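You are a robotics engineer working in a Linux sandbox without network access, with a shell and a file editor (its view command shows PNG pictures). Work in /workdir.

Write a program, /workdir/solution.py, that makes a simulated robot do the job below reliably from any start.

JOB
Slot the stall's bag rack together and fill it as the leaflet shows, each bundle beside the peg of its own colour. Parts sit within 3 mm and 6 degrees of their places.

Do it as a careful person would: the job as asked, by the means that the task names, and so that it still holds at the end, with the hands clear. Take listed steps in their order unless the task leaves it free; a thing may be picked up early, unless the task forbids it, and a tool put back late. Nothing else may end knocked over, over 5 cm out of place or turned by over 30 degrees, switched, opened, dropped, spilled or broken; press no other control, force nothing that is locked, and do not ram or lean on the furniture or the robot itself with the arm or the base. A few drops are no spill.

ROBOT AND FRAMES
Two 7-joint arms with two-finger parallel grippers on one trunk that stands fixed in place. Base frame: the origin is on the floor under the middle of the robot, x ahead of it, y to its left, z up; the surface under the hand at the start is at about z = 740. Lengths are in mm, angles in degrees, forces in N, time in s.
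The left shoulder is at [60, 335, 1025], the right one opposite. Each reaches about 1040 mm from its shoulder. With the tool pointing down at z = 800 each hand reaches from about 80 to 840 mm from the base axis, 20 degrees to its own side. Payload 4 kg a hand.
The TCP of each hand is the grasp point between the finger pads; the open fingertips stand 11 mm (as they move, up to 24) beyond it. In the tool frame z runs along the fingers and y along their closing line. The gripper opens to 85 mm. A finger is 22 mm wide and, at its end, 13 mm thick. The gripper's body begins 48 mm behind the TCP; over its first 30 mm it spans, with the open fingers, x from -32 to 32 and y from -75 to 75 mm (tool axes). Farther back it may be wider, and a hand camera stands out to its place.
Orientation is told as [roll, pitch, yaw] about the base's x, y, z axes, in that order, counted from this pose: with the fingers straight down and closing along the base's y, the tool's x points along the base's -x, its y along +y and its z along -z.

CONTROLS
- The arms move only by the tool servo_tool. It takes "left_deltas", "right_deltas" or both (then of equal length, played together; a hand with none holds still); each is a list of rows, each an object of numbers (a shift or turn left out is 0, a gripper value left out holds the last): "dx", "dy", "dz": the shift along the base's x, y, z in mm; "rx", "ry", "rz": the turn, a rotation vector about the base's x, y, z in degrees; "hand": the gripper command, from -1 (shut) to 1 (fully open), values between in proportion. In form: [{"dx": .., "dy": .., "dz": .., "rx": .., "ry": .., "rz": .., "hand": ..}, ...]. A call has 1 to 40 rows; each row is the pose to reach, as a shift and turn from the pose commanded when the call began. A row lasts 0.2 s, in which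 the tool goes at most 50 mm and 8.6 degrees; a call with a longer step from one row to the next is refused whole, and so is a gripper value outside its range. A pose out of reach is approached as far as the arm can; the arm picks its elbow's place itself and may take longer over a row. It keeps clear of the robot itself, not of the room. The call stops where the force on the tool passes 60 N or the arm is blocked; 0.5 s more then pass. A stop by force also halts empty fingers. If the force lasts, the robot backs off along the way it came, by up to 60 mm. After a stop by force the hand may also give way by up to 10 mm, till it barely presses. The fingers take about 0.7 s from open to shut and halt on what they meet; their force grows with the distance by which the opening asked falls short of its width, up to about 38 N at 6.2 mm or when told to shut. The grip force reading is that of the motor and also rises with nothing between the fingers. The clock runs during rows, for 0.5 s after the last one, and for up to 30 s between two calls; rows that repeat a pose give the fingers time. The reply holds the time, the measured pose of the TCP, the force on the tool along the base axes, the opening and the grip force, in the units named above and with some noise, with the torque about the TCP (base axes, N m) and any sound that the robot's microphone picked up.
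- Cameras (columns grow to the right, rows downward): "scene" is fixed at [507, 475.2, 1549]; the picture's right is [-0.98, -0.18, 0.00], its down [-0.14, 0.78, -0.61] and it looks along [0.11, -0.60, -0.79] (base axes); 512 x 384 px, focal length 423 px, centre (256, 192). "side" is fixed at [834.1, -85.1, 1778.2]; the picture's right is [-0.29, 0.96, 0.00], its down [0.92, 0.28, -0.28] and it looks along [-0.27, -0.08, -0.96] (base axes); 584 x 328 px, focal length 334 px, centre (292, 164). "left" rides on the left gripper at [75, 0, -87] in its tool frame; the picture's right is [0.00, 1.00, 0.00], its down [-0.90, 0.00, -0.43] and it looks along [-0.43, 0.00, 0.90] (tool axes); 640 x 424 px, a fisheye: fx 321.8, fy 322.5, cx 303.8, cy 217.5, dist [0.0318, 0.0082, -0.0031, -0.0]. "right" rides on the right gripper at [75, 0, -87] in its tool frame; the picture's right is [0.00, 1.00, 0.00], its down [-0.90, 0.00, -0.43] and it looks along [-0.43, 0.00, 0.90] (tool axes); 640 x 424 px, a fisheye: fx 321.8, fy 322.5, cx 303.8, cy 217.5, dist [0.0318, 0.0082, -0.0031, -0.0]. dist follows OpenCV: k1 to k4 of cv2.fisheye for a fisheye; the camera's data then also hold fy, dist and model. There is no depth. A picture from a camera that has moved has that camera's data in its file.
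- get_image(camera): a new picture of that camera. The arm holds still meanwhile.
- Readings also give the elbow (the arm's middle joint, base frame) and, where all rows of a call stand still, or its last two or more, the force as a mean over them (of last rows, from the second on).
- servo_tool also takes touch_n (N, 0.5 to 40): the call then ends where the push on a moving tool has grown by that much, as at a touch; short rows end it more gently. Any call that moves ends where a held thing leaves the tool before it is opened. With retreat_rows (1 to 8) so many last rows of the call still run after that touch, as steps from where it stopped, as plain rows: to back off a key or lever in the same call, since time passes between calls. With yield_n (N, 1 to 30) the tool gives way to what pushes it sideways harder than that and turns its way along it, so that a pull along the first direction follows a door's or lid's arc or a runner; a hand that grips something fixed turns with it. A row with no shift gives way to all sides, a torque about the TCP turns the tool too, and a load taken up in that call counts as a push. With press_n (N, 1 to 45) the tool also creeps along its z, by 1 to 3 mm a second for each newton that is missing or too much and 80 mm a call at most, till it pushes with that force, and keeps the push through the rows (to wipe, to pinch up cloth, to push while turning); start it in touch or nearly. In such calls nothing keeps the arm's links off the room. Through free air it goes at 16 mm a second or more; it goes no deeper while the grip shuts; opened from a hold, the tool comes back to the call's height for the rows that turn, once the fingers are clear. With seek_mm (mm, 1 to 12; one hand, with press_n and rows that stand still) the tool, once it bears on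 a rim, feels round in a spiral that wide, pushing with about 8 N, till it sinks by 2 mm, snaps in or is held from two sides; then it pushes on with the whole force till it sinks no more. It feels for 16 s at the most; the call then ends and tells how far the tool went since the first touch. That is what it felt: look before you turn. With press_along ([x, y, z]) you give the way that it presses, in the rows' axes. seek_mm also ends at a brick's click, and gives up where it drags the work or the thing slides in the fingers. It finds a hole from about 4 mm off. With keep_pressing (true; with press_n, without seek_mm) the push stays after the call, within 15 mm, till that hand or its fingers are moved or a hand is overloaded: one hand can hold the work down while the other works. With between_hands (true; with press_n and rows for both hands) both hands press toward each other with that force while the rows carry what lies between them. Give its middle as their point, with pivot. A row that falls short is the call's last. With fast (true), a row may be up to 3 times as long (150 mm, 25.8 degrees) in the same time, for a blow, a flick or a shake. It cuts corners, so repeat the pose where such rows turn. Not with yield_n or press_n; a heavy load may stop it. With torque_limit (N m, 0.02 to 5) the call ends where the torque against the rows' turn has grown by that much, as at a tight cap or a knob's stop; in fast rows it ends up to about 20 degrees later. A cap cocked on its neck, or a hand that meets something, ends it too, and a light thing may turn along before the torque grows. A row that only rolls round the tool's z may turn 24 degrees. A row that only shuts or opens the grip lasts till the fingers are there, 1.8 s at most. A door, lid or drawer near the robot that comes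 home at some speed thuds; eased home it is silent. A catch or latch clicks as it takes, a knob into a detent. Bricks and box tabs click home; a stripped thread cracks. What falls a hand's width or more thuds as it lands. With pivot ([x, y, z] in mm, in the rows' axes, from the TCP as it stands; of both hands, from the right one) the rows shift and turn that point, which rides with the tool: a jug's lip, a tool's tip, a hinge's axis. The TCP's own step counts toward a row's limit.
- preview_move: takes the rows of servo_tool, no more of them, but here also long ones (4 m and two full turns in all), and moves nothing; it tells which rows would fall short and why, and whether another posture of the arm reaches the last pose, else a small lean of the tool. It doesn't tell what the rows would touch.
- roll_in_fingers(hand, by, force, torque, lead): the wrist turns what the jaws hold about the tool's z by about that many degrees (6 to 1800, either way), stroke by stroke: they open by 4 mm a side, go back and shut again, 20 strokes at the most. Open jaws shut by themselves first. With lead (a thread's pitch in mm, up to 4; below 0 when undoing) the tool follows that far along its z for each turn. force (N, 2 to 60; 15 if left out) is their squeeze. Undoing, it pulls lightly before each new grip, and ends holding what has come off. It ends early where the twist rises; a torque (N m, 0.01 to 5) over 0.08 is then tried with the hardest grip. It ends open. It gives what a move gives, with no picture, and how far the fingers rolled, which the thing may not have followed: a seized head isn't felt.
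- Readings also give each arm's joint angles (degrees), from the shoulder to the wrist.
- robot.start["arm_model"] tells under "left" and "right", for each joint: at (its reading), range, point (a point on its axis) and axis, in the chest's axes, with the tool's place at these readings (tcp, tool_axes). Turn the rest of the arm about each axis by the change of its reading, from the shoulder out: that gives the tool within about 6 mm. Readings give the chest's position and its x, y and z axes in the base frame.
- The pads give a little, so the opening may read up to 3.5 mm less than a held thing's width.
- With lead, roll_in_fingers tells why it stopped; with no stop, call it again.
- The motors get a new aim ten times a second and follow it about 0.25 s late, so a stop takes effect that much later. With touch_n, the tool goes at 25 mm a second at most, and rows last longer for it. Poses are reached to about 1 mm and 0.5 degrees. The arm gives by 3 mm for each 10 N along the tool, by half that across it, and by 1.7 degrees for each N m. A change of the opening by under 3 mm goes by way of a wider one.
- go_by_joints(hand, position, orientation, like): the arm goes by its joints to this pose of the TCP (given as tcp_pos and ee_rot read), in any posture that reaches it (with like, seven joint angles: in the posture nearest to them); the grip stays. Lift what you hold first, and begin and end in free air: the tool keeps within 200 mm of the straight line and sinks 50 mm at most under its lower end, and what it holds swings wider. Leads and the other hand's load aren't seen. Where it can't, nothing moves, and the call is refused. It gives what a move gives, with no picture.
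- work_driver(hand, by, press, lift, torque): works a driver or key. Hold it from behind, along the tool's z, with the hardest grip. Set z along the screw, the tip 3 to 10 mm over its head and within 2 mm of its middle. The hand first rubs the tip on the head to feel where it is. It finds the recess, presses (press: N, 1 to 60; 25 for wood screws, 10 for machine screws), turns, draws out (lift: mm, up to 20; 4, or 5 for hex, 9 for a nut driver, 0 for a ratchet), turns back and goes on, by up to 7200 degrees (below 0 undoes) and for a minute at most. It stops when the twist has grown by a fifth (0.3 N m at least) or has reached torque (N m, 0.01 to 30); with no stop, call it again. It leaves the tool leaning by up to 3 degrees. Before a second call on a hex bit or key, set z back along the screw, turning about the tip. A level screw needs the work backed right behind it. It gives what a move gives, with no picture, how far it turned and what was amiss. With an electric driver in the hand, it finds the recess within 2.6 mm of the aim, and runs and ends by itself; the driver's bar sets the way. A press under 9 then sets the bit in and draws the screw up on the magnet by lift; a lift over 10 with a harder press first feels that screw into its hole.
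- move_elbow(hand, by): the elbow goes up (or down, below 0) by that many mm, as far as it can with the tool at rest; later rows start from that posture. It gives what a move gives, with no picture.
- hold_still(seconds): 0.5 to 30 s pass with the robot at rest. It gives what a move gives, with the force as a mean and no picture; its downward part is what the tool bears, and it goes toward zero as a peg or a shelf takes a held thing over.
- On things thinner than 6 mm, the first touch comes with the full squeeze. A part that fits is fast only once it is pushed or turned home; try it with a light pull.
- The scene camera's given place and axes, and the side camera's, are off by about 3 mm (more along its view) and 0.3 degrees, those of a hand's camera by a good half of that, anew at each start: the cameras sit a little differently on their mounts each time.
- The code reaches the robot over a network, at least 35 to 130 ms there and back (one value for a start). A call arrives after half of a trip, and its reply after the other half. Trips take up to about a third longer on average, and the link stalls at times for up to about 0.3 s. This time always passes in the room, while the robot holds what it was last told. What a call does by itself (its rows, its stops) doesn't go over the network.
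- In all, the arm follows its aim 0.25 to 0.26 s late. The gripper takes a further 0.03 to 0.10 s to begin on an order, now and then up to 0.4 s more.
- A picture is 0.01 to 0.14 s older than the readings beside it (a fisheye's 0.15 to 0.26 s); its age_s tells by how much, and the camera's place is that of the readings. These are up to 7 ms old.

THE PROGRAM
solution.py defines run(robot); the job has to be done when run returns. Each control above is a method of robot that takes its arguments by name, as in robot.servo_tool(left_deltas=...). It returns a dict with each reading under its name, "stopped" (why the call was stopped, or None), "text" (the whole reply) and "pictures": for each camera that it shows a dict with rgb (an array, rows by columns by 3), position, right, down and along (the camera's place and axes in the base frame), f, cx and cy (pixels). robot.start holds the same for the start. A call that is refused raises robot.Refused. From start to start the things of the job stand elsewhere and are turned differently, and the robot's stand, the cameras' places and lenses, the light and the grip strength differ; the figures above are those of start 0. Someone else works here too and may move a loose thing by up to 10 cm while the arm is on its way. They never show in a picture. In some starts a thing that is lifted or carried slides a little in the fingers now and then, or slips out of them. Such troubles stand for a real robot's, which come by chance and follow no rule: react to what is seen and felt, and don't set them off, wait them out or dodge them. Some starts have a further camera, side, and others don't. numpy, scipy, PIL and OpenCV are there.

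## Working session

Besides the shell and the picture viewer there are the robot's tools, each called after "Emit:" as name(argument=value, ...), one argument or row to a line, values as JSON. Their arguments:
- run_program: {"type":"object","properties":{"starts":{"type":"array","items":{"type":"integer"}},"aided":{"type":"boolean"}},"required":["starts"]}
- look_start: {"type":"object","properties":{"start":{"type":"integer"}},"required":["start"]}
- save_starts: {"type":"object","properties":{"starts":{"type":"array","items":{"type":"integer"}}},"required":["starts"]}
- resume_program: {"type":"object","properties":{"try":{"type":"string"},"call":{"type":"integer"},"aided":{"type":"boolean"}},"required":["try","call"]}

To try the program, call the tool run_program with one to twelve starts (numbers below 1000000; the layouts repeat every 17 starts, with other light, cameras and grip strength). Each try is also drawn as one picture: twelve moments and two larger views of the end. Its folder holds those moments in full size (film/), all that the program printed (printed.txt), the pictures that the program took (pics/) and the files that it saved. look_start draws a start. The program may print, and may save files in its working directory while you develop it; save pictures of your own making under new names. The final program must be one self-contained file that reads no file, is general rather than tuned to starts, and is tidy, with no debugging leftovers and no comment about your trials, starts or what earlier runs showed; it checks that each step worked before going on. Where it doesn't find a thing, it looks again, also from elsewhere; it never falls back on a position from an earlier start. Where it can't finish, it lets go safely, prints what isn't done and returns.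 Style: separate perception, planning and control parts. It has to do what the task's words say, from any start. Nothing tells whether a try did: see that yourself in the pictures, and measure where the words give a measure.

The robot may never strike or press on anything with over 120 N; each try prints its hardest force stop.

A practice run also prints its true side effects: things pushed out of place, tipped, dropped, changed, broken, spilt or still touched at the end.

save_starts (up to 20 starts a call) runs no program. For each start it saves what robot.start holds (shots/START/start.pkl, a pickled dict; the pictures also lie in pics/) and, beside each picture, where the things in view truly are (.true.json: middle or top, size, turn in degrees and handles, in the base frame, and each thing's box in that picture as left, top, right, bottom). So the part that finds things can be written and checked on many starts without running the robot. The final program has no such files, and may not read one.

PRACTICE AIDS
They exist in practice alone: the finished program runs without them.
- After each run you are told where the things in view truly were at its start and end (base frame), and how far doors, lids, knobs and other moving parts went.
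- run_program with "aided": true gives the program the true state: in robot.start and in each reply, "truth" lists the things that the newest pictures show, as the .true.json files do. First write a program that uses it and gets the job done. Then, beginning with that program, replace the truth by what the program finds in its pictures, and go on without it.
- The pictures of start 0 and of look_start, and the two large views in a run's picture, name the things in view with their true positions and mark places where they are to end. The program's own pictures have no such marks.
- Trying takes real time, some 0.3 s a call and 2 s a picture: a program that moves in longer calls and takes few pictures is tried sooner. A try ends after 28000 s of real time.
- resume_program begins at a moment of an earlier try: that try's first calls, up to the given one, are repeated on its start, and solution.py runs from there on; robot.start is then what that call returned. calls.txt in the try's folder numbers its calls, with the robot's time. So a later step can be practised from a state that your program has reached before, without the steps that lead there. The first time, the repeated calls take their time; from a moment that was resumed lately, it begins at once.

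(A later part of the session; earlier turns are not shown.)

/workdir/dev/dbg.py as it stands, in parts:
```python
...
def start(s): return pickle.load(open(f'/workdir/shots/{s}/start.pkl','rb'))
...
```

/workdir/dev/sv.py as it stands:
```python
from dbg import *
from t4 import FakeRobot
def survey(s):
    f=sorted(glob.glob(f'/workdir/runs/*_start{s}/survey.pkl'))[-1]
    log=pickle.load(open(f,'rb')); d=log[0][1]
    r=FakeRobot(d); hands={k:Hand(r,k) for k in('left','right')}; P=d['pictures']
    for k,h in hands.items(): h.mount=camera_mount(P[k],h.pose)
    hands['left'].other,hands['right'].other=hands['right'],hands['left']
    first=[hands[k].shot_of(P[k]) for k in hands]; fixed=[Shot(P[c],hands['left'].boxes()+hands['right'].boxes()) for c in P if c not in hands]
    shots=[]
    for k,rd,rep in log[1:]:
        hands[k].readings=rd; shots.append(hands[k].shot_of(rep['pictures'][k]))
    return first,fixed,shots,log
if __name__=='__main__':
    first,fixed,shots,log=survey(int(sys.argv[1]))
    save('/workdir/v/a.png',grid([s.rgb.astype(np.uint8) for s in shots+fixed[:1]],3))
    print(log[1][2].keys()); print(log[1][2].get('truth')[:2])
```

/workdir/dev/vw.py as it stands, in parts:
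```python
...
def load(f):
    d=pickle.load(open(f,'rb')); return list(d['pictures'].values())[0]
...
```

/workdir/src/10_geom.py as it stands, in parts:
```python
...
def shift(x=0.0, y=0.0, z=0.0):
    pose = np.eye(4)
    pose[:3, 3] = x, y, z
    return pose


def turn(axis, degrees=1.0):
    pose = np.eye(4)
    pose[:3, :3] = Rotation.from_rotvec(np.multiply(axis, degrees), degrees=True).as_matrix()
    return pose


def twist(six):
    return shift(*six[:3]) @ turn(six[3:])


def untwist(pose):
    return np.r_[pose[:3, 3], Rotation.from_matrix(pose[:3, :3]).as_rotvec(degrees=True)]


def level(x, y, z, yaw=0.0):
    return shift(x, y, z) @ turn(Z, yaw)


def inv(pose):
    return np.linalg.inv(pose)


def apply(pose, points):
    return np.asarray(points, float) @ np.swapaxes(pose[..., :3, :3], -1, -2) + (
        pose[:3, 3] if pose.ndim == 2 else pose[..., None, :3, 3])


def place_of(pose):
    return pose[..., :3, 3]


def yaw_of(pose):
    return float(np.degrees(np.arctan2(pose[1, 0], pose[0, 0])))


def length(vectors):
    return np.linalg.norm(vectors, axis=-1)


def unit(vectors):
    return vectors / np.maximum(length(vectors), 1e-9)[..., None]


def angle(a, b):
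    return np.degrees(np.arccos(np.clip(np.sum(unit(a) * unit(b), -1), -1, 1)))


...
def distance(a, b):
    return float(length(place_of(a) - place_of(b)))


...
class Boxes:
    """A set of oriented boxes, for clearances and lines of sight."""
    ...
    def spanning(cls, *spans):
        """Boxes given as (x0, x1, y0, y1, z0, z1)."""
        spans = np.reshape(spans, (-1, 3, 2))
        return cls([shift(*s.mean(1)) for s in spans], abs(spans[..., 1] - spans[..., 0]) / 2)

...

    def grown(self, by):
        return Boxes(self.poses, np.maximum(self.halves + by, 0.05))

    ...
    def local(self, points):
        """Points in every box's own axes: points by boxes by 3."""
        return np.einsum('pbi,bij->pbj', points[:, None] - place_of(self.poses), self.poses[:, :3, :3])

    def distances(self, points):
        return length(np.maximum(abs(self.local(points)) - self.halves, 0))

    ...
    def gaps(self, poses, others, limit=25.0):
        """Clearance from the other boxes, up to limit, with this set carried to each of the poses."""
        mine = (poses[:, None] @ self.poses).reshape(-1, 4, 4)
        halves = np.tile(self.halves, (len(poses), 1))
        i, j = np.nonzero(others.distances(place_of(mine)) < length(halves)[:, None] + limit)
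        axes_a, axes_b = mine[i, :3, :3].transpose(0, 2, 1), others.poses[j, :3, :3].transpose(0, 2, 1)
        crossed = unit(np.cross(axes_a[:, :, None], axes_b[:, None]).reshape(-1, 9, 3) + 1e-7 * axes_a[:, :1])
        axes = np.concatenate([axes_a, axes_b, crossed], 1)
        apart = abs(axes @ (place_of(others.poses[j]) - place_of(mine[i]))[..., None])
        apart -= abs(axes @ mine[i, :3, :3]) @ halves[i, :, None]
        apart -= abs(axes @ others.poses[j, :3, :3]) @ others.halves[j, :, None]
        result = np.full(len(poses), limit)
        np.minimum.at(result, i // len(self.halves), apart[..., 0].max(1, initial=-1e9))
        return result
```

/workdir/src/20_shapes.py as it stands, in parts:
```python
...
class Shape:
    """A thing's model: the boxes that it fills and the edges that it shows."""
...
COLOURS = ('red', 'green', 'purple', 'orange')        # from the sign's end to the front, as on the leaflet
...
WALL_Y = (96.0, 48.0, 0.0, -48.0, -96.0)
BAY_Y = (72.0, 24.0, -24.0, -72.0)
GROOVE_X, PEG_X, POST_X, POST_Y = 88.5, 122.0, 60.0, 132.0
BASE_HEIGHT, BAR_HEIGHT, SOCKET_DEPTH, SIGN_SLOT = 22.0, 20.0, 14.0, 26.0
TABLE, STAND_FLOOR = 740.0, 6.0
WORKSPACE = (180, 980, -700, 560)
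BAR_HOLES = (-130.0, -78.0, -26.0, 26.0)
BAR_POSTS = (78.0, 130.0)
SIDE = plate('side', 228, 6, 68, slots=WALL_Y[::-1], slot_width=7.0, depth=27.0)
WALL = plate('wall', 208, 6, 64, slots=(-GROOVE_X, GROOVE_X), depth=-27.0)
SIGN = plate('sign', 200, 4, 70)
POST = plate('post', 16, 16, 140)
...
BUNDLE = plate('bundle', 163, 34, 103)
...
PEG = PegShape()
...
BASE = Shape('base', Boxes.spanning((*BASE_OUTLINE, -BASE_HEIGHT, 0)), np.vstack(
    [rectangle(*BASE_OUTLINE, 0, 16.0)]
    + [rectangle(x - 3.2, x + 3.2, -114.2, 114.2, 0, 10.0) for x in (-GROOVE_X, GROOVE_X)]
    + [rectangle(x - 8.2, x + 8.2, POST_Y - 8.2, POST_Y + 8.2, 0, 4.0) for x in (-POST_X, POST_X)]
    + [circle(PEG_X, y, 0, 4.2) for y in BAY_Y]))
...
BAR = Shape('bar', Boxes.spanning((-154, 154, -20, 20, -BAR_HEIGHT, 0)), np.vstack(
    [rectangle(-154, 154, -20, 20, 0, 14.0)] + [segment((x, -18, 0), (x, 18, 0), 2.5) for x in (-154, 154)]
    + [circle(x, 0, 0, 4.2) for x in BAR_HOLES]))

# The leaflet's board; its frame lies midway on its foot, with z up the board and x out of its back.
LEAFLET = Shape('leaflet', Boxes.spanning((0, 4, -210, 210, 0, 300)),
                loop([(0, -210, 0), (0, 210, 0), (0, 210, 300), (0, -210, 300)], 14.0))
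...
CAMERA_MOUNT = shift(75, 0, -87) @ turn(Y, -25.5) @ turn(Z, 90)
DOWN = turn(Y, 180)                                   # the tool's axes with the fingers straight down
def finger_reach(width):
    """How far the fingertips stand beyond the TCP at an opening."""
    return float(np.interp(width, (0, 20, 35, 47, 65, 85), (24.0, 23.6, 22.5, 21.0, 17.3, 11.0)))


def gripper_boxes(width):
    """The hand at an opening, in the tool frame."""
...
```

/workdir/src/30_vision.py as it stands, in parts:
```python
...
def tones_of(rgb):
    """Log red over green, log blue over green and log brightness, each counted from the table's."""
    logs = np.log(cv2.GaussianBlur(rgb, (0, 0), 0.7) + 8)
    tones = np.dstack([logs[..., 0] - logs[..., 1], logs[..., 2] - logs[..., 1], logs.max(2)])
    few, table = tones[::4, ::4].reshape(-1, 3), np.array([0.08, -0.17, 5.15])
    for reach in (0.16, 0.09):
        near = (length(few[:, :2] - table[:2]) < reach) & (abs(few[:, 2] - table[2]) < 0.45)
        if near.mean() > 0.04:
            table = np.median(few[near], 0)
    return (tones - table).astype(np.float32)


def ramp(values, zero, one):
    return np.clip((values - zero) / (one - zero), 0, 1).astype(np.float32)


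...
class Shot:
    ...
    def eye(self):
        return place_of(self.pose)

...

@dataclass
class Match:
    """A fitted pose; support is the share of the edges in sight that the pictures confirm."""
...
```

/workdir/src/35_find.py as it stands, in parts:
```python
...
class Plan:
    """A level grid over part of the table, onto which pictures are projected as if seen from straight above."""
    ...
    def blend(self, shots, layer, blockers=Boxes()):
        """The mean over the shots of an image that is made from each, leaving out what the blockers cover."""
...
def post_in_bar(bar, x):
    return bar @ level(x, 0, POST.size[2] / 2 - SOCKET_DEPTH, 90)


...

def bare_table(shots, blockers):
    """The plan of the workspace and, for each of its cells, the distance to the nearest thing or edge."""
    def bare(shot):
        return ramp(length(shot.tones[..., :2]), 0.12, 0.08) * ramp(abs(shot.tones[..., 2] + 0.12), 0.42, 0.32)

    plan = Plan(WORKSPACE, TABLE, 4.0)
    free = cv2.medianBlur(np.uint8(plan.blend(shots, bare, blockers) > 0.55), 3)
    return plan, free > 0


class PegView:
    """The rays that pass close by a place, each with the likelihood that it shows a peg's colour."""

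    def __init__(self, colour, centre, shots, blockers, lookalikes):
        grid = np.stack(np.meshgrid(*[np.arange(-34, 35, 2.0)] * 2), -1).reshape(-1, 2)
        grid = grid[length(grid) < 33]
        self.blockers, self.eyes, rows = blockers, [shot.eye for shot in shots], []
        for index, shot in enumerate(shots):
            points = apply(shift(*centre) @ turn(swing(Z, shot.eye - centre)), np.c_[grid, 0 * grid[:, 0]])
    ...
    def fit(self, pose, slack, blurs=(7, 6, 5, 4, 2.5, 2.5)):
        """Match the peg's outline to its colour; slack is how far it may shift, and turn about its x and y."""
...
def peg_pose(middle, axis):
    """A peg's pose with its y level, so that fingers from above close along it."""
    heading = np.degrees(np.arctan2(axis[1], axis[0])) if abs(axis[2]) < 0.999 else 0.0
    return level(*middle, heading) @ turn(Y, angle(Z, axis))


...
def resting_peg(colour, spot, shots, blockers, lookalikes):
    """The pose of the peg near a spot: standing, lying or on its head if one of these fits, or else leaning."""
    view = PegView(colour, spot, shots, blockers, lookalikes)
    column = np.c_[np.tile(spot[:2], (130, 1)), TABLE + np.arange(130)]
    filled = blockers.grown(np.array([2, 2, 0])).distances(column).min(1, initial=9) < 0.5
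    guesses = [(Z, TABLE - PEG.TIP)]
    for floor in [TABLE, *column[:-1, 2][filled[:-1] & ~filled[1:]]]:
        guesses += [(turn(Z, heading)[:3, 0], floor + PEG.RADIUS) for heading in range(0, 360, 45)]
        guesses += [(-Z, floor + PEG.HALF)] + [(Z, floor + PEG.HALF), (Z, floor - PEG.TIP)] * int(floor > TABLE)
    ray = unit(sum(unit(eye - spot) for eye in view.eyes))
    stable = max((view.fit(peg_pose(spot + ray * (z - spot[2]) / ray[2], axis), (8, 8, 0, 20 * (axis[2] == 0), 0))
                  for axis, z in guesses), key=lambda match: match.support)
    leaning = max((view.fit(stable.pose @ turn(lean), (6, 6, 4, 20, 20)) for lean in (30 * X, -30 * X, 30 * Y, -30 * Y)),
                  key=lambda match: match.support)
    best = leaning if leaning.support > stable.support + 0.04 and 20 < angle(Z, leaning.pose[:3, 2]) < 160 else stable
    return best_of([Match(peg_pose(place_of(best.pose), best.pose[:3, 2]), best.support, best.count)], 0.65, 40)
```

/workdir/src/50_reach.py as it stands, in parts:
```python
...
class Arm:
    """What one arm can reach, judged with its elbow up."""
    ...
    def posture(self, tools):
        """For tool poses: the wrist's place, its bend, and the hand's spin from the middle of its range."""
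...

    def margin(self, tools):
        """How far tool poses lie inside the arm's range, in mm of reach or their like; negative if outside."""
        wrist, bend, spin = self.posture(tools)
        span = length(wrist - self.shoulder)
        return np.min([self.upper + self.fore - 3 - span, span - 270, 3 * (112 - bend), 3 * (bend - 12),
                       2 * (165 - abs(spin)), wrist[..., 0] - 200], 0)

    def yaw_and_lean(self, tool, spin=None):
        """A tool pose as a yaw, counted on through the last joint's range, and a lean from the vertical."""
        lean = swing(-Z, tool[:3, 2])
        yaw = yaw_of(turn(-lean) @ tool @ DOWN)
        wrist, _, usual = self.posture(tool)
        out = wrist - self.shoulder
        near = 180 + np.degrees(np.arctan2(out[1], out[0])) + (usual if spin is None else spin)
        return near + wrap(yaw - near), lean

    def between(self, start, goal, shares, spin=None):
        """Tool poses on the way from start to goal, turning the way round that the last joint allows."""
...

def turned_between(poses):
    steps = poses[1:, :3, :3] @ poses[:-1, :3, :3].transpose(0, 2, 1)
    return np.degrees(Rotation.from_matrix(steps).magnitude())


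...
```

View /workdir/v/a.png

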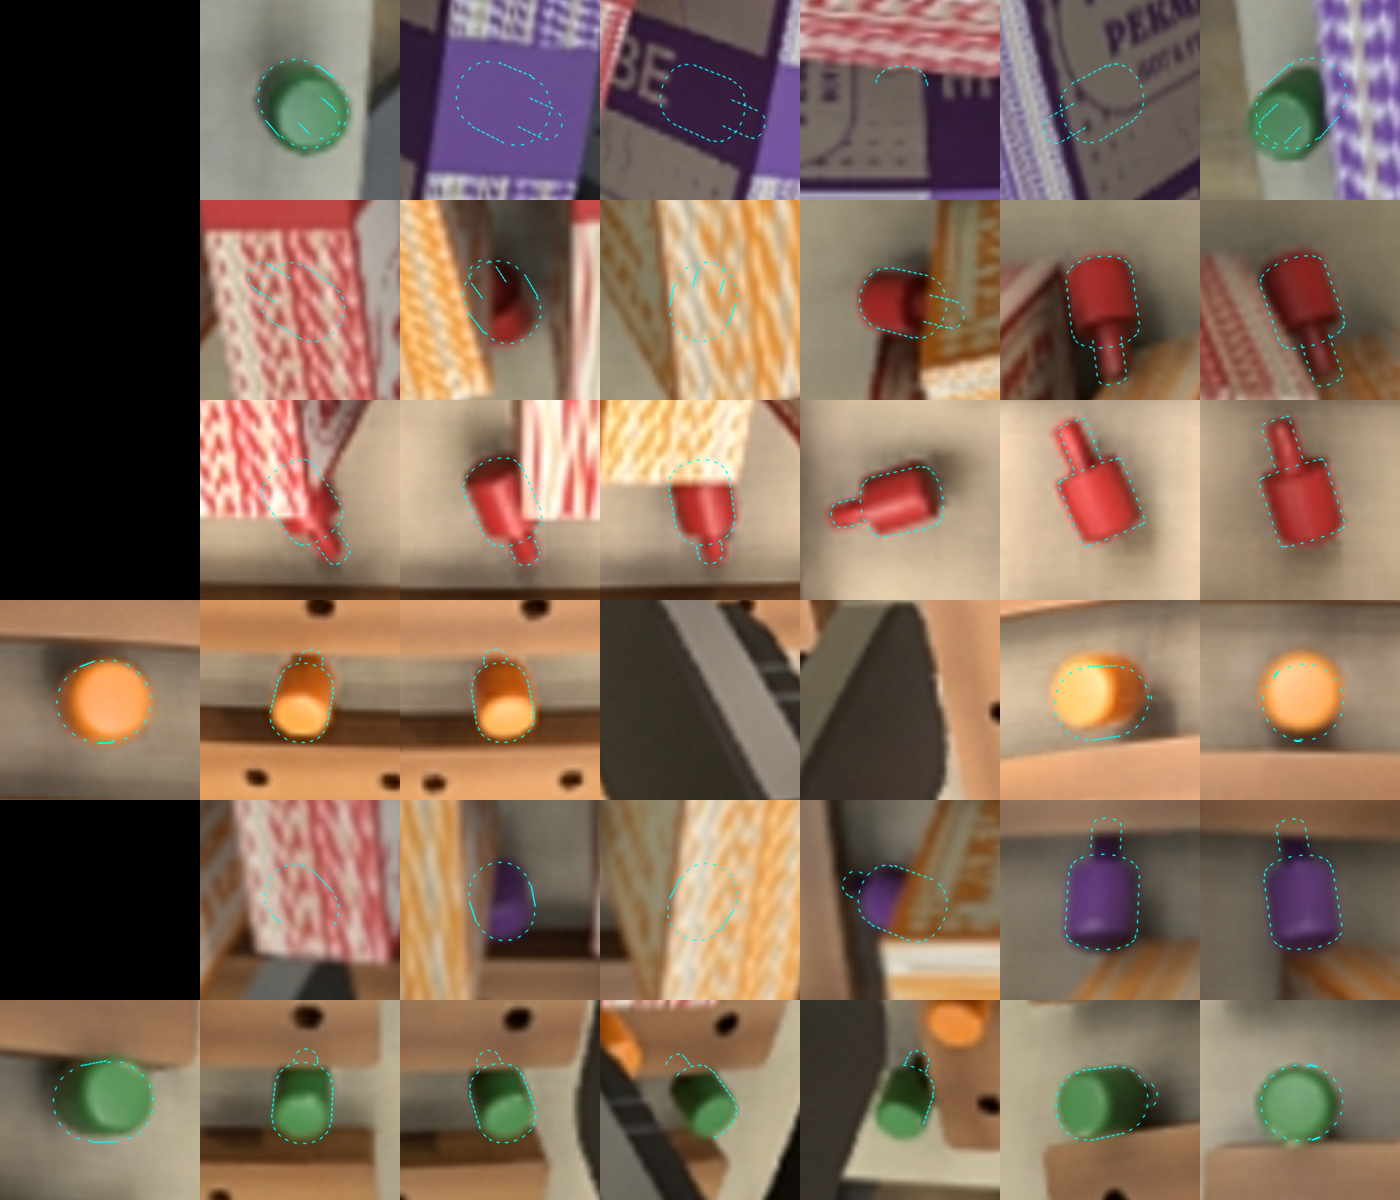

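```bash
cd /workdir; python3 - <<'E'
p='src/30_vision.py'; s=open(p).read()
s=s.replace('''    return (tones - table).astype(np.float32)''','''    tones[..., 2] += 0.2 * ramp(rgb.max(2), 245, 253)                  # clipped pixels are brighter than they read
    return (tones - table).astype(np.float32)''')
open(p,'w').write(s)
p='src/35_find.py'; s=open(p).read()
a=s.index("    stable = max((view.fit"); b=s.index("    leaning = max(")
s=s[:a]+'''    matches = [view.fit(peg_pose(spot + ray * (z - spot[2]) / ray[2], axis), (8, 8, 0, 20 * (axis[2] == 0), 0))
               for axis, z in guesses]

    def merit(match):
        underside = place_of(match.pose) - 8 * Z
        return match.support - 0.05 * (match.pose[2, 2] < -0.5) - (blockers.distances(underside[None]).min() == 0)

    stable = max(matches, key=merit)
'''+s[b:]
s=s.replace("stable.support + 0.04 and 20 <","stable.support + 0.05 and 20 <")
a=s.index('def bare_table'); b=s.index('class PegView')
s=s[:a]+'''def table_map(shots, known):
    """Points of the table, each with its distance from the table's edge and from anything unknown."""
    def bare(shot):
        return ramp(length(shot.tones[..., :2]), 0.13, 0.09) * ramp(abs(shot.tones[..., 2] + 0.12), 0.45, 0.35)

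    plan = Plan(WORKSPACE, TABLE, 5.0)
    points = plan.points.reshape(-1, 3)
    taken = (known.distances(points + Z).min(1) < 12).reshape(plan.points.shape[:2])
    free = cv2.medianBlur(np.uint8((plan.blend(shots, bare, known) > 0.55) | taken), 5)
    return points, ndimage.distance_transform_edt(np.pad(free, 1))[1:-1, 1:-1].ravel() * plan.cell


'''+s[b:]
open(p,'w').write(s)
p='src/20_shapes.py'; s=open(p).read()
s=s.replace('''# The leaflet's board;''','''# The plates' stand; its frame lies on the table, with x along the plates.
STAND = Shape('stand', Boxes.spanning((-76, 76, -165, 165, 0, 20)), np.zeros((0, 6)))
# The leaflet's board;''')
open(p,'w').write(s)
E
cat > src/40_scene.py <<'E'


# ======================================================================================================
# What is known about the table
# ======================================================================================================

@dataclass(eq=False)
class Place:
    """A place for a part, in one of the scene's frames; depth is how far the part sinks in between other things."""
    frame: str
    local: np.ndarray
    depth: float = 0.0


@dataclass(eq=False)
class Part:
    shape: Shape
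    colour: str
    place: Place = None               # None while it is held or lost
    seat: Place = None                # the seat in the rack that it fills

    def __str__(self):
        return f'{self.colour} {self.shape.name}' if self.shape in (PEG, BUNDLE) else self.shape.name


def seats_for(part):
    """The seats in the rack that a part may fill."""
    def seat(x, y, foot, depth):
        middle = -PEG.TIP if part.shape is PEG else part.shape.size[2] / 2
        return Place('rack', level(x, y, foot + middle, 90 * (part.shape is SIDE)), depth)

    if part.shape is SIDE:
        return [seat(x, 0, -SOCKET_DEPTH, SOCKET_DEPTH) for x in (GROOVE_X, -GROOVE_X)]
    if part.shape is WALL:
        return [seat(0, y, 0, SIDE.size[2] - SOCKET_DEPTH) for y in WALL_Y]
    if part.shape is POST:
        return [seat(x, POST_Y, -SOCKET_DEPTH, SOCKET_DEPTH) for x in (-POST_X, POST_X)]
    if part.shape is SIGN:
        return [seat(0, POST_Y, POST.size[2] - SOCKET_DEPTH - SIGN_SLOT, SIGN_SLOT)]
    y = BAY_Y[COLOURS.index(part.colour)]
    return [seat(PEG_X, y, -SOCKET_DEPTH, SOCKET_DEPTH) if part.shape is PEG else seat(0, y, 0, WALL.size[2])]


class Scene:
    FIXTURES = {'rack': BASE, 'bar': BAR, 'stand': STAND, 'leaflet': LEAFLET}

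    def __init__(self):
        self.frames = {'table': np.eye(4)}
        self.parts = ([Part(SIDE, 'teal') for _ in range(2)] + [Part(WALL, 'wood') for _ in WALL_Y]
                      + [Part(PEG, colour) for colour in COLOURS] + [Part(POST, 'wood') for _ in range(2)]
                      + [Part(SIGN, 'orange')] + [Part(BUNDLE, colour) for colour in COLOURS])
        self.slots = []
        self.table = np.zeros((0, 3)), np.zeros(0)

    def all(self, shape):
        return [part for part in self.parts if part.shape is shape]

    def pose(self, place):
        return self.frames[place.frame] @ place.local

    def place_at(self, shape, pose):
        """A pose as a place: in the frame of the fixture in which the part stands, if there is one."""
        foot = apply(pose, [(0, 0, PEG.TIP + 2 if shape is PEG else 2 - shape.size[2] / 2)])
        for name in ('rack', 'bar', 'stand'):
            if name in self.frames and self.FIXTURES[name].boxes.at(self.frames[name]).distances(foot).min() == 0:
                return Place(name, inv(self.frames[name]) @ pose, SOCKET_DEPTH)
        return Place('table', pose)

    def boxes(self, without=()):
        """Everything on the table but some parts, or fixtures given by name."""
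        things = [shape.boxes.at(self.frames[name]) for name, shape in self.FIXTURES.items()
                  if name in self.frames and name not in without]
        things += [part.shape.boxes.at(self.pose(part.place)) for part in self.parts
                   if part.place and part not in without]
        return sum(things, Boxes())

    def obstacles(self, without=()):
        """What a hand has to keep clear of; it may come very near to the surfaces that parts rest on."""
        floors = Boxes.spanning((0, 1500, -1500, 1500, TABLE - 100, TABLE)) + self.boxes([*self.parts, 'leaflet'])
        return floors.at(shift(z=-1.5)) + self.boxes([*without, 'rack', 'bar', 'stand'])

    def lookalikes(self, peg):
        """The things that show a peg's colour too."""
        others = [part for part in self.parts if part is peg or part.colour != peg.colour]
        return self.boxes([*others, 'rack', 'bar', 'stand']).grown(2.5)

    def vacant(self, places, but=None):
        taken = [self.pose(part.place) for part in self.parts if part.place and part is not but]
        return [place for place in places if all(distance(self.pose(place), pose) > 12 for pose in taken)]

    def open_seats(self, part):
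        taken = [other.seat.local for other in self.parts if other.seat and other is not part]
        return [seat for seat in seats_for(part) if all(distance(seat.local, local) > 1 for local in taken)]
E
cat > src/55_plan.py <<'E'


def route(arm, start, goal, body, obstacles, spin):
    """A way up, across and down that keeps the body (boxes in the tool frame) clear, as three legs."""
    clear_ends = body.gaps(np.array([start, goal]), obstacles)
    reach = length(body.corners()[:, :2]).max()
    best, best_slack = None, -4.0
    for height in np.arange(max(start[2, 3], goal[2, 3]), 1120, 18.0):
        a, b = (shift(z=height - end[2, 3]) @ end for end in (start, goal))
        across = arm.between(a, b, np.linspace(0, 1, 41), spin)
        legs = [arm.pulled_in(leg) for leg in (line(start, a, 8), across, line(b, goal, 8))]
        path = np.concatenate(legs)
        needed = np.full(len(path), 16.0)
        for end, clear in zip((start, goal), clear_ends):
            strayed = length(place_of(path - end)[:, :2]) + reach * length(path[:, :3, 0] - end[:3, 0])
            needed = np.minimum(needed, clear - 1 + 0.4 * strayed)
        slack = (body.gaps(path, obstacles) - needed).min()
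        if slack > best_slack and arm.margin(path[8:-8], strict=False).min() > 0:
            best, best_slack = legs, slack
            if slack >= 0:
                break
    return best


def viewpoints(arm, target, away, obstacles, tilts=(15, 0, -15, -30)):
    """Free tool poses from which the hand's camera looks at a point from some distance, with its eye points."""
    poses = np.array([level(0, 0, 0, yaw) @ turn(Y, tilt) @ DOWN for yaw in range(0, 360, 15) for tilt in tilts])
    sight = turn(Y, -17)[:3, 2]
    poses[:, :3, 3] = target - poses[:, :3, :3] @ (place_of(CAMERA_MOUNT) + away * sight)
    poses = poses[arm.margin(poses) > 15]
    poses = poses[gripper_boxes(85).gaps(poses, obstacles) > 18]
    return poses, place_of(poses @ CAMERA_MOUNT)


# ======================================================================================================
# Planning: grasps and moves
# ======================================================================================================

class Grasps:
    """The ways to hold a kind of part, as tool poses in its frame, and the turns that leave it looking the same."""

    def __init__(self, width, openings, release, choices, turns=(0, 180)):
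        self.width, self.openings, self.release = width, openings, release
        self.poses = np.array([shift(x, 0, z) @ turn(Z, yaw) @ turn(Y, tilt) @ DOWN @ shift(z=bite - finger_reach(width))
                               for x, z, yaw, tilt, bite, _ in choices])
        self.costs = np.array([choice[-1] for choice in choices])
        self.symmetries = np.array([turn(Z, degrees) for degrees in turns])


def plate_grasps(shape, offsets):
    """Grasps on the top edge, best near the first offset, where the camera also sees the plate's end."""
    thickness, top = shape.size[1], shape.size[2] / 2
    return Grasps(thickness, (22.0, 30.0), thickness + 10,
                  [(x, top - 14, 0, tilt, 12, 0.04 * abs(x - offsets[0]) + abs(tilt) * (0.07 if tilt > 0 else 0.1))
                   for x in offsets for tilt in (0, -10, 10, -20, 20, -30, 30, -40, 40, 50)])


GRASPS = {
    SIDE: plate_grasps(SIDE, (-24, 0, 24)),
    WALL: plate_grasps(WALL, (-22, 0, 22)),
    SIGN: plate_grasps(SIGN, (-20, 0, 20, 40)),
    POST: Grasps(16.0, (28.0, 36.0), 26.0,
                 [(0, 54, yaw, tilt, 12, 0.07 * abs(tilt)) for yaw in (0, 90) for tilt in range(-40, 51, 10)]),
    BUNDLE: Grasps(34.0, (41.0, 46.0, 54.0, 68.0), 40.0,
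                   [(x, 57.5 - depth, 0, tilt, 6, 0.06 * abs(x) + 0.08 * abs(tilt) + 1.5 * (depth < 20))
                    for x in (0, -20, 20, -40, 40) for tilt in (0, -12, 12, -24, 24, 36) for depth in (14, 22)]),
    PEG: Grasps(19.0, (26.0, 32.0), 26.0,
                [(0, z, 0, side * tilt, bite, cost) for side in (1, -1) for tilt, z, bite, cost in (
                    (0, 4, 10, 0), (15, 3, 8, 0.5), (30, 1, 4, 2), (45, -0.4, 1, 3), (60, 2.4, 3.5, 3), (75, 3, 5.5, 2),
                    (90, 0, 8, 1), (105, -3, 5.5, 2), (120, -2.4, 3.5, 3), (135, 0.4, 1, 3))], range(0, 360, 15))}


@dataclass
class Option:
    """One end of a move: the part's pose as gripped (in the frame of its place), the opening and any drop."""
    local: np.ndarray
    opening: float
    drop: float


@dataclass
class Move:
    part: Part
    arm: Arm
    grasp: np.ndarray
    pick: Option
    target: Place
    put: Option
    cost: float


class Planner:
    """Chooses hands, grasps and stops on the way for the scene as it is known."""

    def __init__(self, scene, arms):
        self.scene, self.arms = scene, arms

    def variants(self, part, place, picking):
        """The part's poses in the grip at a place, with their costs and drops.

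        A loose plate or bundle can be tipped over by the closing fingers, which brings a far one within reach, and
        a bundle can be let go a little above its seat, where the fingers have no room to go down with it.
        """
        shape, local = part.shape, place.local
        choices = [(local, 0.0, 0.0)]
        upright = self.scene.pose(place)[2, 2] > 0.95
        if picking and upright and (shape, place.frame) == (BUNDLE, 'table'):
            pivot = shift(z=10)
            choices += [(shift(z=abs(lean) / 8) @ local @ pivot @ turn(X, lean) @ inv(pivot), 6 + abs(lean) / 2, 0.0)
                        for lean in (-21, -14, -7, 7, 14, 21)]
        elif picking and place.frame == 'stand':
            pivot = shift(z=7 - shape.size[2] / 2)
            foot = level(*place_of(local @ pivot), yaw_of(local))
            choices = [(foot @ turn(X, lean) @ inv(pivot), abs(lean), 0.0) for lean in (0, -2.5, 2.5, -4.5, 4.5)]
        elif not picking and (shape, place.frame) == (BUNDLE, 'rack'):
            choices += [(local, 1 + 0.25 * drop, drop) for drop in (16.0, 20.0, 24.0, 28.0, 33.0)]
        return [(pose @ turned, cost, drop) for pose, cost, drop in choices for turned in GRASPS[shape].symmetries]

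    def options(self, part, place, arm, picking, ignored=()):
        """For each of the part's grasps, the cost of its best use at a place (or infinity), and that use."""
        grasps, frame = GRASPS[part.shape], self.scene.frames[place.frame]
        variants = self.variants(part, place, picking)
        tools = np.array([shift(z=drop) @ frame @ local for local, _, drop in variants])[:, None] @ grasps.poses
        margins = np.minimum(arm.margin(tools), arm.margin(shift(z=place.depth + 12) @ tools))
        costs = (np.array([cost for _, cost, _ in variants])[:, None] + 0.08 * np.maximum(45 - margins, 0)
                 + 0.03 * np.maximum(angle(tools[..., :3, 2], -Z) - 45, 0))
        costs[(margins < 1) | (tools[..., 2, 2] > -0.3)] = np.inf
        others = self.scene.obstacles([part, *ignored]).near(place_of(self.scene.pose(place)), 420)
        live = np.isfinite(costs)
        costs[live] += clearance_cost(gripper_boxes(grasps.width).gaps(tools[live], others, 10.0))
        live = np.isfinite(costs)
        itself = part.shape.boxes.at(self.scene.pose(place)) if picking and part.shape is not PEG else Boxes()
        widths = np.array(grasps.openings if picking else [grasps.release])
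        gaps = np.array([np.minimum(gripper_boxes(width).gaps(tools[live], others + itself, 10.0),
                                    (width - grasps.width) / 2 if picking else 10.0) for width in widths])
        openings = np.zeros(costs.shape)
        openings[live] = widths[gaps.argmax(0)]
        costs[live] += clearance_cost(gaps.max(0))
        best = costs.argmin(0)
        return costs.min(0), [Option(variants[v][0], openings[v, g], variants[v][2]) for g, v in enumerate(best)]

    def moves(self, part, stops, ignored=(), most=3):
        """The cheapest chain of moves that takes a part to one of the last stops, by way of the earlier ones.

        The stops are given as lists of places; the search takes in one more list at a time, from the last.
        """
        known = {}

        def at(place, arm, picking):
            if (place, arm, picking) not in known:
                known[place, arm, picking] = self.options(part, place, arm, picking, ignored)
            return known[place, arm, picking]

        def hop(source, target):
            found = []
            for arm in self.arms:
                pick_costs, picks = at(source, arm, True)
                if np.isfinite(pick_costs).any():
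                    put_costs, puts = at(target, arm, False)
                    costs = pick_costs + put_costs + GRASPS[part.shape].costs
                    g = costs.argmin()
                    if np.isfinite(costs[g]):
                        found.append(Move(part, arm, GRASPS[part.shape].poses[g], picks[g], target, puts[g], costs[g]))
            return min(found, key=lambda move: move.cost, default=None)

        def cheapest(source, onward):
            chains = [[move, *rest] for target, rest in onward if (move := hop(source, target))]
            return min(chains, key=lambda chain: sum(move.cost + 10 for move in chain), default=None)

        if not any(np.isfinite(at(part.place, arm, True)[0]).any() for arm in self.arms):
            return None
        onward = [(place, []) for place in stops[-1]]
        for places in stops[-2::-1][:most - 1]:
            if chain := cheapest(part.place, onward):
                return chain
            onward += [(place, chain) for place in places if (chain := cheapest(place, onward))]
        return cheapest(part.place, onward)

    def free_places(self, part, yaws, count, ignored=()):
        """Places on the bare table with room round them, the nearest first."""
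        points, room = self.scene.table
        here = place_of(self.scene.pose(part.place))
        obstacles = self.scene.boxes([part, *ignored])
        rest = (shift(z=PEG.RADIUS) @ turn(Y, 90) if part.shape is PEG else shift(z=part.shape.size[2] / 2))
        spots = points[(room > 40) & (points[:, :2] % 20 == 0).all(1) & (points[:, 0] < 760)]
        found = []
        for yaw in yaws:
            poses = np.array([level(*spot, yaw) @ rest for spot in spots]).reshape(-1, 4, 4)
            corners = apply(poses, part.shape.boxes.corners())[..., :2]
            cells = np.clip(np.round((corners - points[0, :2]) / 5), 0, (points[-1, :2] - points[0, :2]) / 5).astype(int)
            inside = room.reshape(-1, int(np.ptp(points[:, 0]) / 5) + 1)[cells[..., 1], cells[..., 0]].min(1) > 20
            poses = poses[inside & (part.shape.boxes.gaps(poses, obstacles, 80.0) > (70 if part.shape is PEG else 26))]
            chosen = []
            for pose in sorted(poses, key=lambda pose: length(place_of(pose) - here)):
                if len(chosen) < count and all(distance(pose, other) > 70 for other in chosen):
                    chosen.append(pose)
            found += chosen
        return [Place('table', pose) for pose in sorted(found, key=lambda pose: length(place_of(pose) - here))]

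    def stops_for(self, part):
        """Where a part can be set down to be gripped anew, as lists in the order in which it would pass them."""
        scene = self.scene
        if part.shape is PEG:
            holes = scene.vacant([Place('bar', shift(x, 0, PEG.HALF), SOCKET_DEPTH) for x in BAR_HOLES])
            if any(other.seat for other in scene.parts):
                return [self.free_places(part, range(0, 360, 90), 2), holes]
            return [[Place('rack', level(0, 0, PEG.RADIUS, yaw) @ turn(Y, 90)) for yaw in range(0, 360, 90)], holes]
        if part.shape is BUNDLE:
            return [self.free_places(part, (0, 90), 2)]
        if part.shape is POST:
            return [scene.vacant([Place('bar', post_in_bar(np.eye(4), x), SOCKET_DEPTH) for x in BAR_POSTS])]
        height = STAND_FLOOR + part.shape.size[2] / 2
        return [scene.vacant([Place('stand', shift(0, y, height), SOCKET_DEPTH) for y in scene.slots])]

    def to_seat(self, part, ignored=()):
        """The moves that bring a part into the rack, after any that clear bundles out of its way."""
        seats = self.scene.open_seats(part)
        return self.moves(part, [seats], ignored) or self.moves(part, [*self.stops_for(part), seats], ignored)
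E
python3 - <<'E'
p='/workdir/src/55_plan.py'; s=open(p).read()
s=s.replace('''@dataclass
class Option''','''def clearance_cost(gaps):
    return np.where(gaps > 1.5, 10 / np.maximum(gaps, 1.5) - 1, np.inf)


@dataclass
class Option''')
open(p,'w').write(s)
p='/workdir/src/50_reach.py'; s=open(p).read()
a=s.index('    def margin'); b=s.index('    def yaw_and_lean')
s=s[:a]+'''    def margin(self, tools, strict=True):
        """How far tool poses lie inside the arm's range, in mm of reach or their like; negative if outside."""
        wrist, bend, spin = self.posture(tools)
        span = length(wrist - self.shoulder)
        limits = [self.upper + self.fore - 3 - span, span - 270, 3 * (112 - bend), wrist[..., 0] - 160]
        if strict:
            limits += [3 * (bend - 15), 2 * (145 - abs(spin)), wrist[..., 0] - 190, self.sign * wrist[..., 1] + 130]
        return np.min(limits, 0)

    def pulled_in(self, tools):
        """Tool poses drawn level toward the shoulder as far as is needed to reach them."""
        out = self.posture(tools)[0] - self.shoulder
        limit = np.sqrt(np.maximum((self.upper + self.fore - 3.5) ** 2 - out[:, 2] ** 2, 0))
        tools = tools.copy()
        tools[:, :2, 3] -= unit(out[:, :2]) * np.maximum(length(out[:, :2]) - limit, 0)[:, None]
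        return tools

'''+s[b:]
s=s.replace('''def turned_between''','''def line(start, goal, count=12):
    """Poses on the straight way from start to goal."""
    poses = np.array([start @ twist(share * untwist(inv(start) @ goal)) for share in np.linspace(0, 1, count)])
    return poses


def turned_between''').replace('''    poses = np.array([start @ twist(share * untwist(inv(start) @ goal)) for share in np.linspace(0, 1, count)])
    return poses
''','''    return np.array([start @ twist(share * untwist(inv(start) @ goal)) for share in np.linspace(0, 1, count)])
''')
open(p,'w').write(s)
p='/workdir/src/10_geom.py'; s=open(p).read()
s=s.replace('''    def grown(self''','''    def near(self, point, reach):
        keep = self.distances(point[None])[0] < reach
        return Boxes(self.poses[keep], self.halves[keep])

    def grown(self''')
s=s.replace("""        return np.einsum('pbi,bij->pbj', points[:, None] - place_of(self.poses), self.poses[:, :3, :3])
""","""        axes = self.poses[:, :3, :3]
        turned = points @ axes.transpose(1, 0, 2).reshape(3, -1)
        return turned.reshape(len(points), len(axes), 3) - np.einsum('bi,bij->bj', place_of(self.poses), axes)
""")
a=s.index('        mine = (poses[:, None]'); b=s.index('        axes_a, axes_b')
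s=s[:a]+'''        mine = (poses[:, None] @ self.poses).reshape(-1, 4, 4)
        halves = np.tile(self.halves, (len(poses), 1))
        extent = (abs(mine[:, :3, :3]) @ halves[..., None])[:, None, :, 0] + limit
        extent = extent + (abs(others.poses[:, :3, :3]) @ others.halves[..., None])[..., 0]
        i, j = np.nonzero((abs(place_of(mine)[:, None] - place_of(others.poses)) < extent).all(2))
'''+s[b:]
open(p,'w').write(s)
E
python3 dev/build.py; cd dev; cat > f3.py <<'E'
from sv import *
SH={'side':SIDE,'wall':WALL,'sign':SIGN}
def scene_of(s):
    L=pickle.load(open(f'lay{s}.pkl','rb')); sc=Scene()
    sc.frames.update(rack=L['rack'],bar=L['bar'],leaflet=L['leaf'])
    P=np.array([place_of(p) for n,p in L['PL']]); sc.frames['stand']=level((P[:,0].max()+P[:,0].min())/2,np.median(P[:,1]),740,90)
    sc.slots=[apply(inv(sc.frames['stand']),p)[1] for p in P]
    for n,shp in SH.items():
        for part,p in zip(sc.all(shp),[p for k,p in L['PL'] if k==n]): part.place=sc.place_at(shp,p)
    for part,p in zip(sc.all(POST),L['posts']): part.place=sc.place_at(POST,p)
    for part in sc.all(PEG): part.place=sc.place_at(PEG,L['pegs'][part.colour])
    for part in sc.all(BUNDLE): part.place=sc.place_at(BUNDLE,L['B'][part.colour])
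    if 'table' not in L:
        first,fixed,shots,log=survey(s); L['table']=table_map(first+fixed+shots,sc.boxes()); pickle.dump(L,open(f'lay{s}.pkl','wb'))
    sc.table=L['table']
    am=eval(open('arm_model0.txt').read())
    return sc,[Arm(k,am[k],np.array([0,0,1025.])) for k in('left','right')]
def desc(sc,m):
    g=m.grasp; pk=sc.frames[m.part.place.frame]@m.pick.local if m.part.place else None
    return '%s>%s c%.0f x%.0f t%.0f o%.0f d%.0f'%(m.arm.side[0],m.target.frame,m.cost,apply(g,[0,0,12])[0],np.degrees(np.arctan2(-g[0,2]-g[1,2],-g[2,2])),m.pick.opening,m.put.drop)
if __name__=='__main__':
  ims=[]
  for s in map(int,sys.argv[1:]):
    sc,arms=scene_of(s); pl=Planner(sc,arms); t0=time.time(); print('==',s)
    for peg in sc.all(PEG):
        if sc.pose(peg.place)[2,2]<.9 or peg.place.frame!='bar':
            ch=pl.to_seat(peg); print('  early',peg,round(angle(sc.pose(peg.place)[:3,2],Z)),ch and [desc(sc,m) for m in ch])
            if ch and len(ch)>1: peg.place=ch[-2].target
    for shp in (SIDE,WALL,PEG,POST,SIGN,BUNDLE):
        todo=sc.all(shp); out=[]
        while todo:
            part=todo.pop(0); ch=pl.to_seat(part)
            out.append((part.colour[0]+':' if shp in (PEG,BUNDLE) else '')+(' '.join(desc(sc,m) for m in ch) if ch else 'NONE'))
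            part.place=part.seat=ch[-1].target if ch else sc.open_seats(part)[0]
        print('  ',shp.name,' | '.join(out))
    print('   t',round(time.time()-t0))
E
python3 f2.py 1 3 4 10 14 | sed 's/posts.*//'; python3 f3.py 0 15 4
```

```text
1 leaf 0.97 [246.  42.  -4.] bar 0.58(0.7 -0.3 -0.4|0.1) 
     r 0.96 tilt 0 z770.0 ; g 0.91 tilt 0 z764.0 ; p 0.93 tilt 0 z764.0 (0.6 0.1 -0.0|0) ; o 0.87 tilt 90 z749.5 (-0.4 1.6 0.5|90) 6.4
3 leaf 0.82 [290.  -2. -11.] bar 0.44(2.2 -0.3 -0.3|0.0) 
     r 0.95 tilt 0 z770.0 ; g 0.87 tilt 0 z764.0 ; p 0.95 tilt 0 z770.0 (0.6 -0.0 -0.0|0) ; o 0.93 tilt 0 z770.0 (0.5 0.4 -0.0|0) 6.2
4 leaf 0.96 [192. 103.  -5.] bar 0.48(1.5 -1.9 0.2|-0.6) 
     r 0.95 tilt 0 z770.0 ; g 0.94 tilt 90 z749.5 ; p 0.94 tilt 90 z749.5 (0.3 -0.1 0.5|90) ; o 0.88 tilt 0 z770.0 (0.0 -0.4 -0.0|0) 5.1
10 leaf 0.81 [231.  -3.  -6.] bar 0.65(-0.3 -0.4 -0.4|0.0) 
     r 0.94 tilt 133 z753.1 ; g 0.93 tilt 0 z764.0 ; p 0.97 tilt 90 z749.5 (-0.7 0.5 0.5|90) ; o 0.94 tilt 0 z770.0 (-0.5 -0.1 0.0|0) 3.7
14 leaf 0.92 [233. 192.  -6.] bar 0.53(0.7 -2.0 -0.7|-0.1) 
     r 0.93 tilt 79 z748.4 ; g 0.89 tilt 0 z764.0 ; p 0.94 tilt 90 z749.5 (0.0 1.1 0.5|90) ; o 0.83 tilt 0 z764.0 (0.4 0.1 -0.0|0) 3.0
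== 0
  early green peg 0 ['r>rack c5 x-0 t-0 o32 d0']
   side l>rack c0 x-24 t-0 o30 d0 | r>rack c5 x-24 t-20 o30 d0
   wall l>rack c1 x-22 t10 o30 d0 | l>rack c1 x-22 t10 o30 d0 | l>rack c1 x-22 t10 o30 d0 | r>rack c1 x-22 t-10 o30 d0 | r>rack c1 x-22 t-10 o30 d0
   peg r:NONE | g:r>rack c5 x-1 t-15 o32 d0 | p:r>rack c6 x1 t15 o32 d0 | o:r>rack c6 x1 t15 o32 d0
   post r>rack c0 x0 t-0 o36 d0 | r>rack c1 x-0 t10 o36 d0
   sign l>rack c7 x-20 t40 o30 d0
   bundle r:r>rack c12 x-0 t-0 o46 d28 | g:r>rack c10 x1 t12 o68 d24 | p:r>rack c9 x-0 t-0 o54 d24 | o:r>rack c8 x-0 t-0 o68 d24
   t 2
== 15
  early green peg 0 ['r>rack c2 x-0 t-0 o32 d0']
   side l>rack c0 x-24 t-0 o30 d0 | l>rack c2 x-24 t10 o30 d0
   wall l>rack c0 x-22 t-0 o30 d0 | l>rack c0 x-22 t-0 o22 d0 | l>rack c0 x-22 t-0 o30 d0 | l>rack c1 x-22 t-0 o30 d0 | l>rack c3 x-22 t-20 o30 d0
   peg r:NONE | g:r>rack c4 x1 t15 o32 d0 | p:r>rack c6 x-1 t-15 o32 d0 | o:r>rack c6 x1 t15 o32 d0
   post r>rack c1 x-0 t20 o36 d0 | r>rack c3 x-0 t30 o36 d0
   sign l>stand c6 x-20 t-0 o30 d0 l>rack c8 x-20 t40 o22 d0
   bundle r:r>rack c19 x-41 t-12 o54 d33 | g:r>rack c23 x-2 t-24 o68 d28 | p:r>rack c9 x-0 t-0 o68 d24 | o:r>rack c8 x-0 t-0 o68 d24
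   t 2
== 4
  early green peg 90 ['r>rack c16 x6 t105 o32 d0', 'l>rack c15 x7 t60 o32 d0']
  early purple peg 90 None
   side l>rack c0 x-24 t-0 o30 d0 | l>rack c0 x-24 t-0 o30 d0
   wall l>rack c0 x-22 t-0 o30 d0 | l>rack c0 x-22 t-0 o30 d0 | l>rack c0 x-22 t-0 o30 d0 | l>rack c0 x-22 t-0 o30 d0 | l>rack c1 x-22 t-0 o30 d0
   peg r:NONE | g:NONE | p:NONE | o:r>rack c6 x1 t15 o32 d0
   post r>rack c1 x-0 t10 o36 d0 | r>rack c3 x-0 t20 o36 d0
   sign l>rack c5 x-20 t30 o30 d0
   bundle r:r>rack c14 x1 t12 o68 d33 | g:r>rack c28 x-0 t-0 o68 d24 | p:r>rack c8 x-0 t-0 o68 d24 | o:r>rack c8 x-0 t-0 o68 d24
   t 2
```

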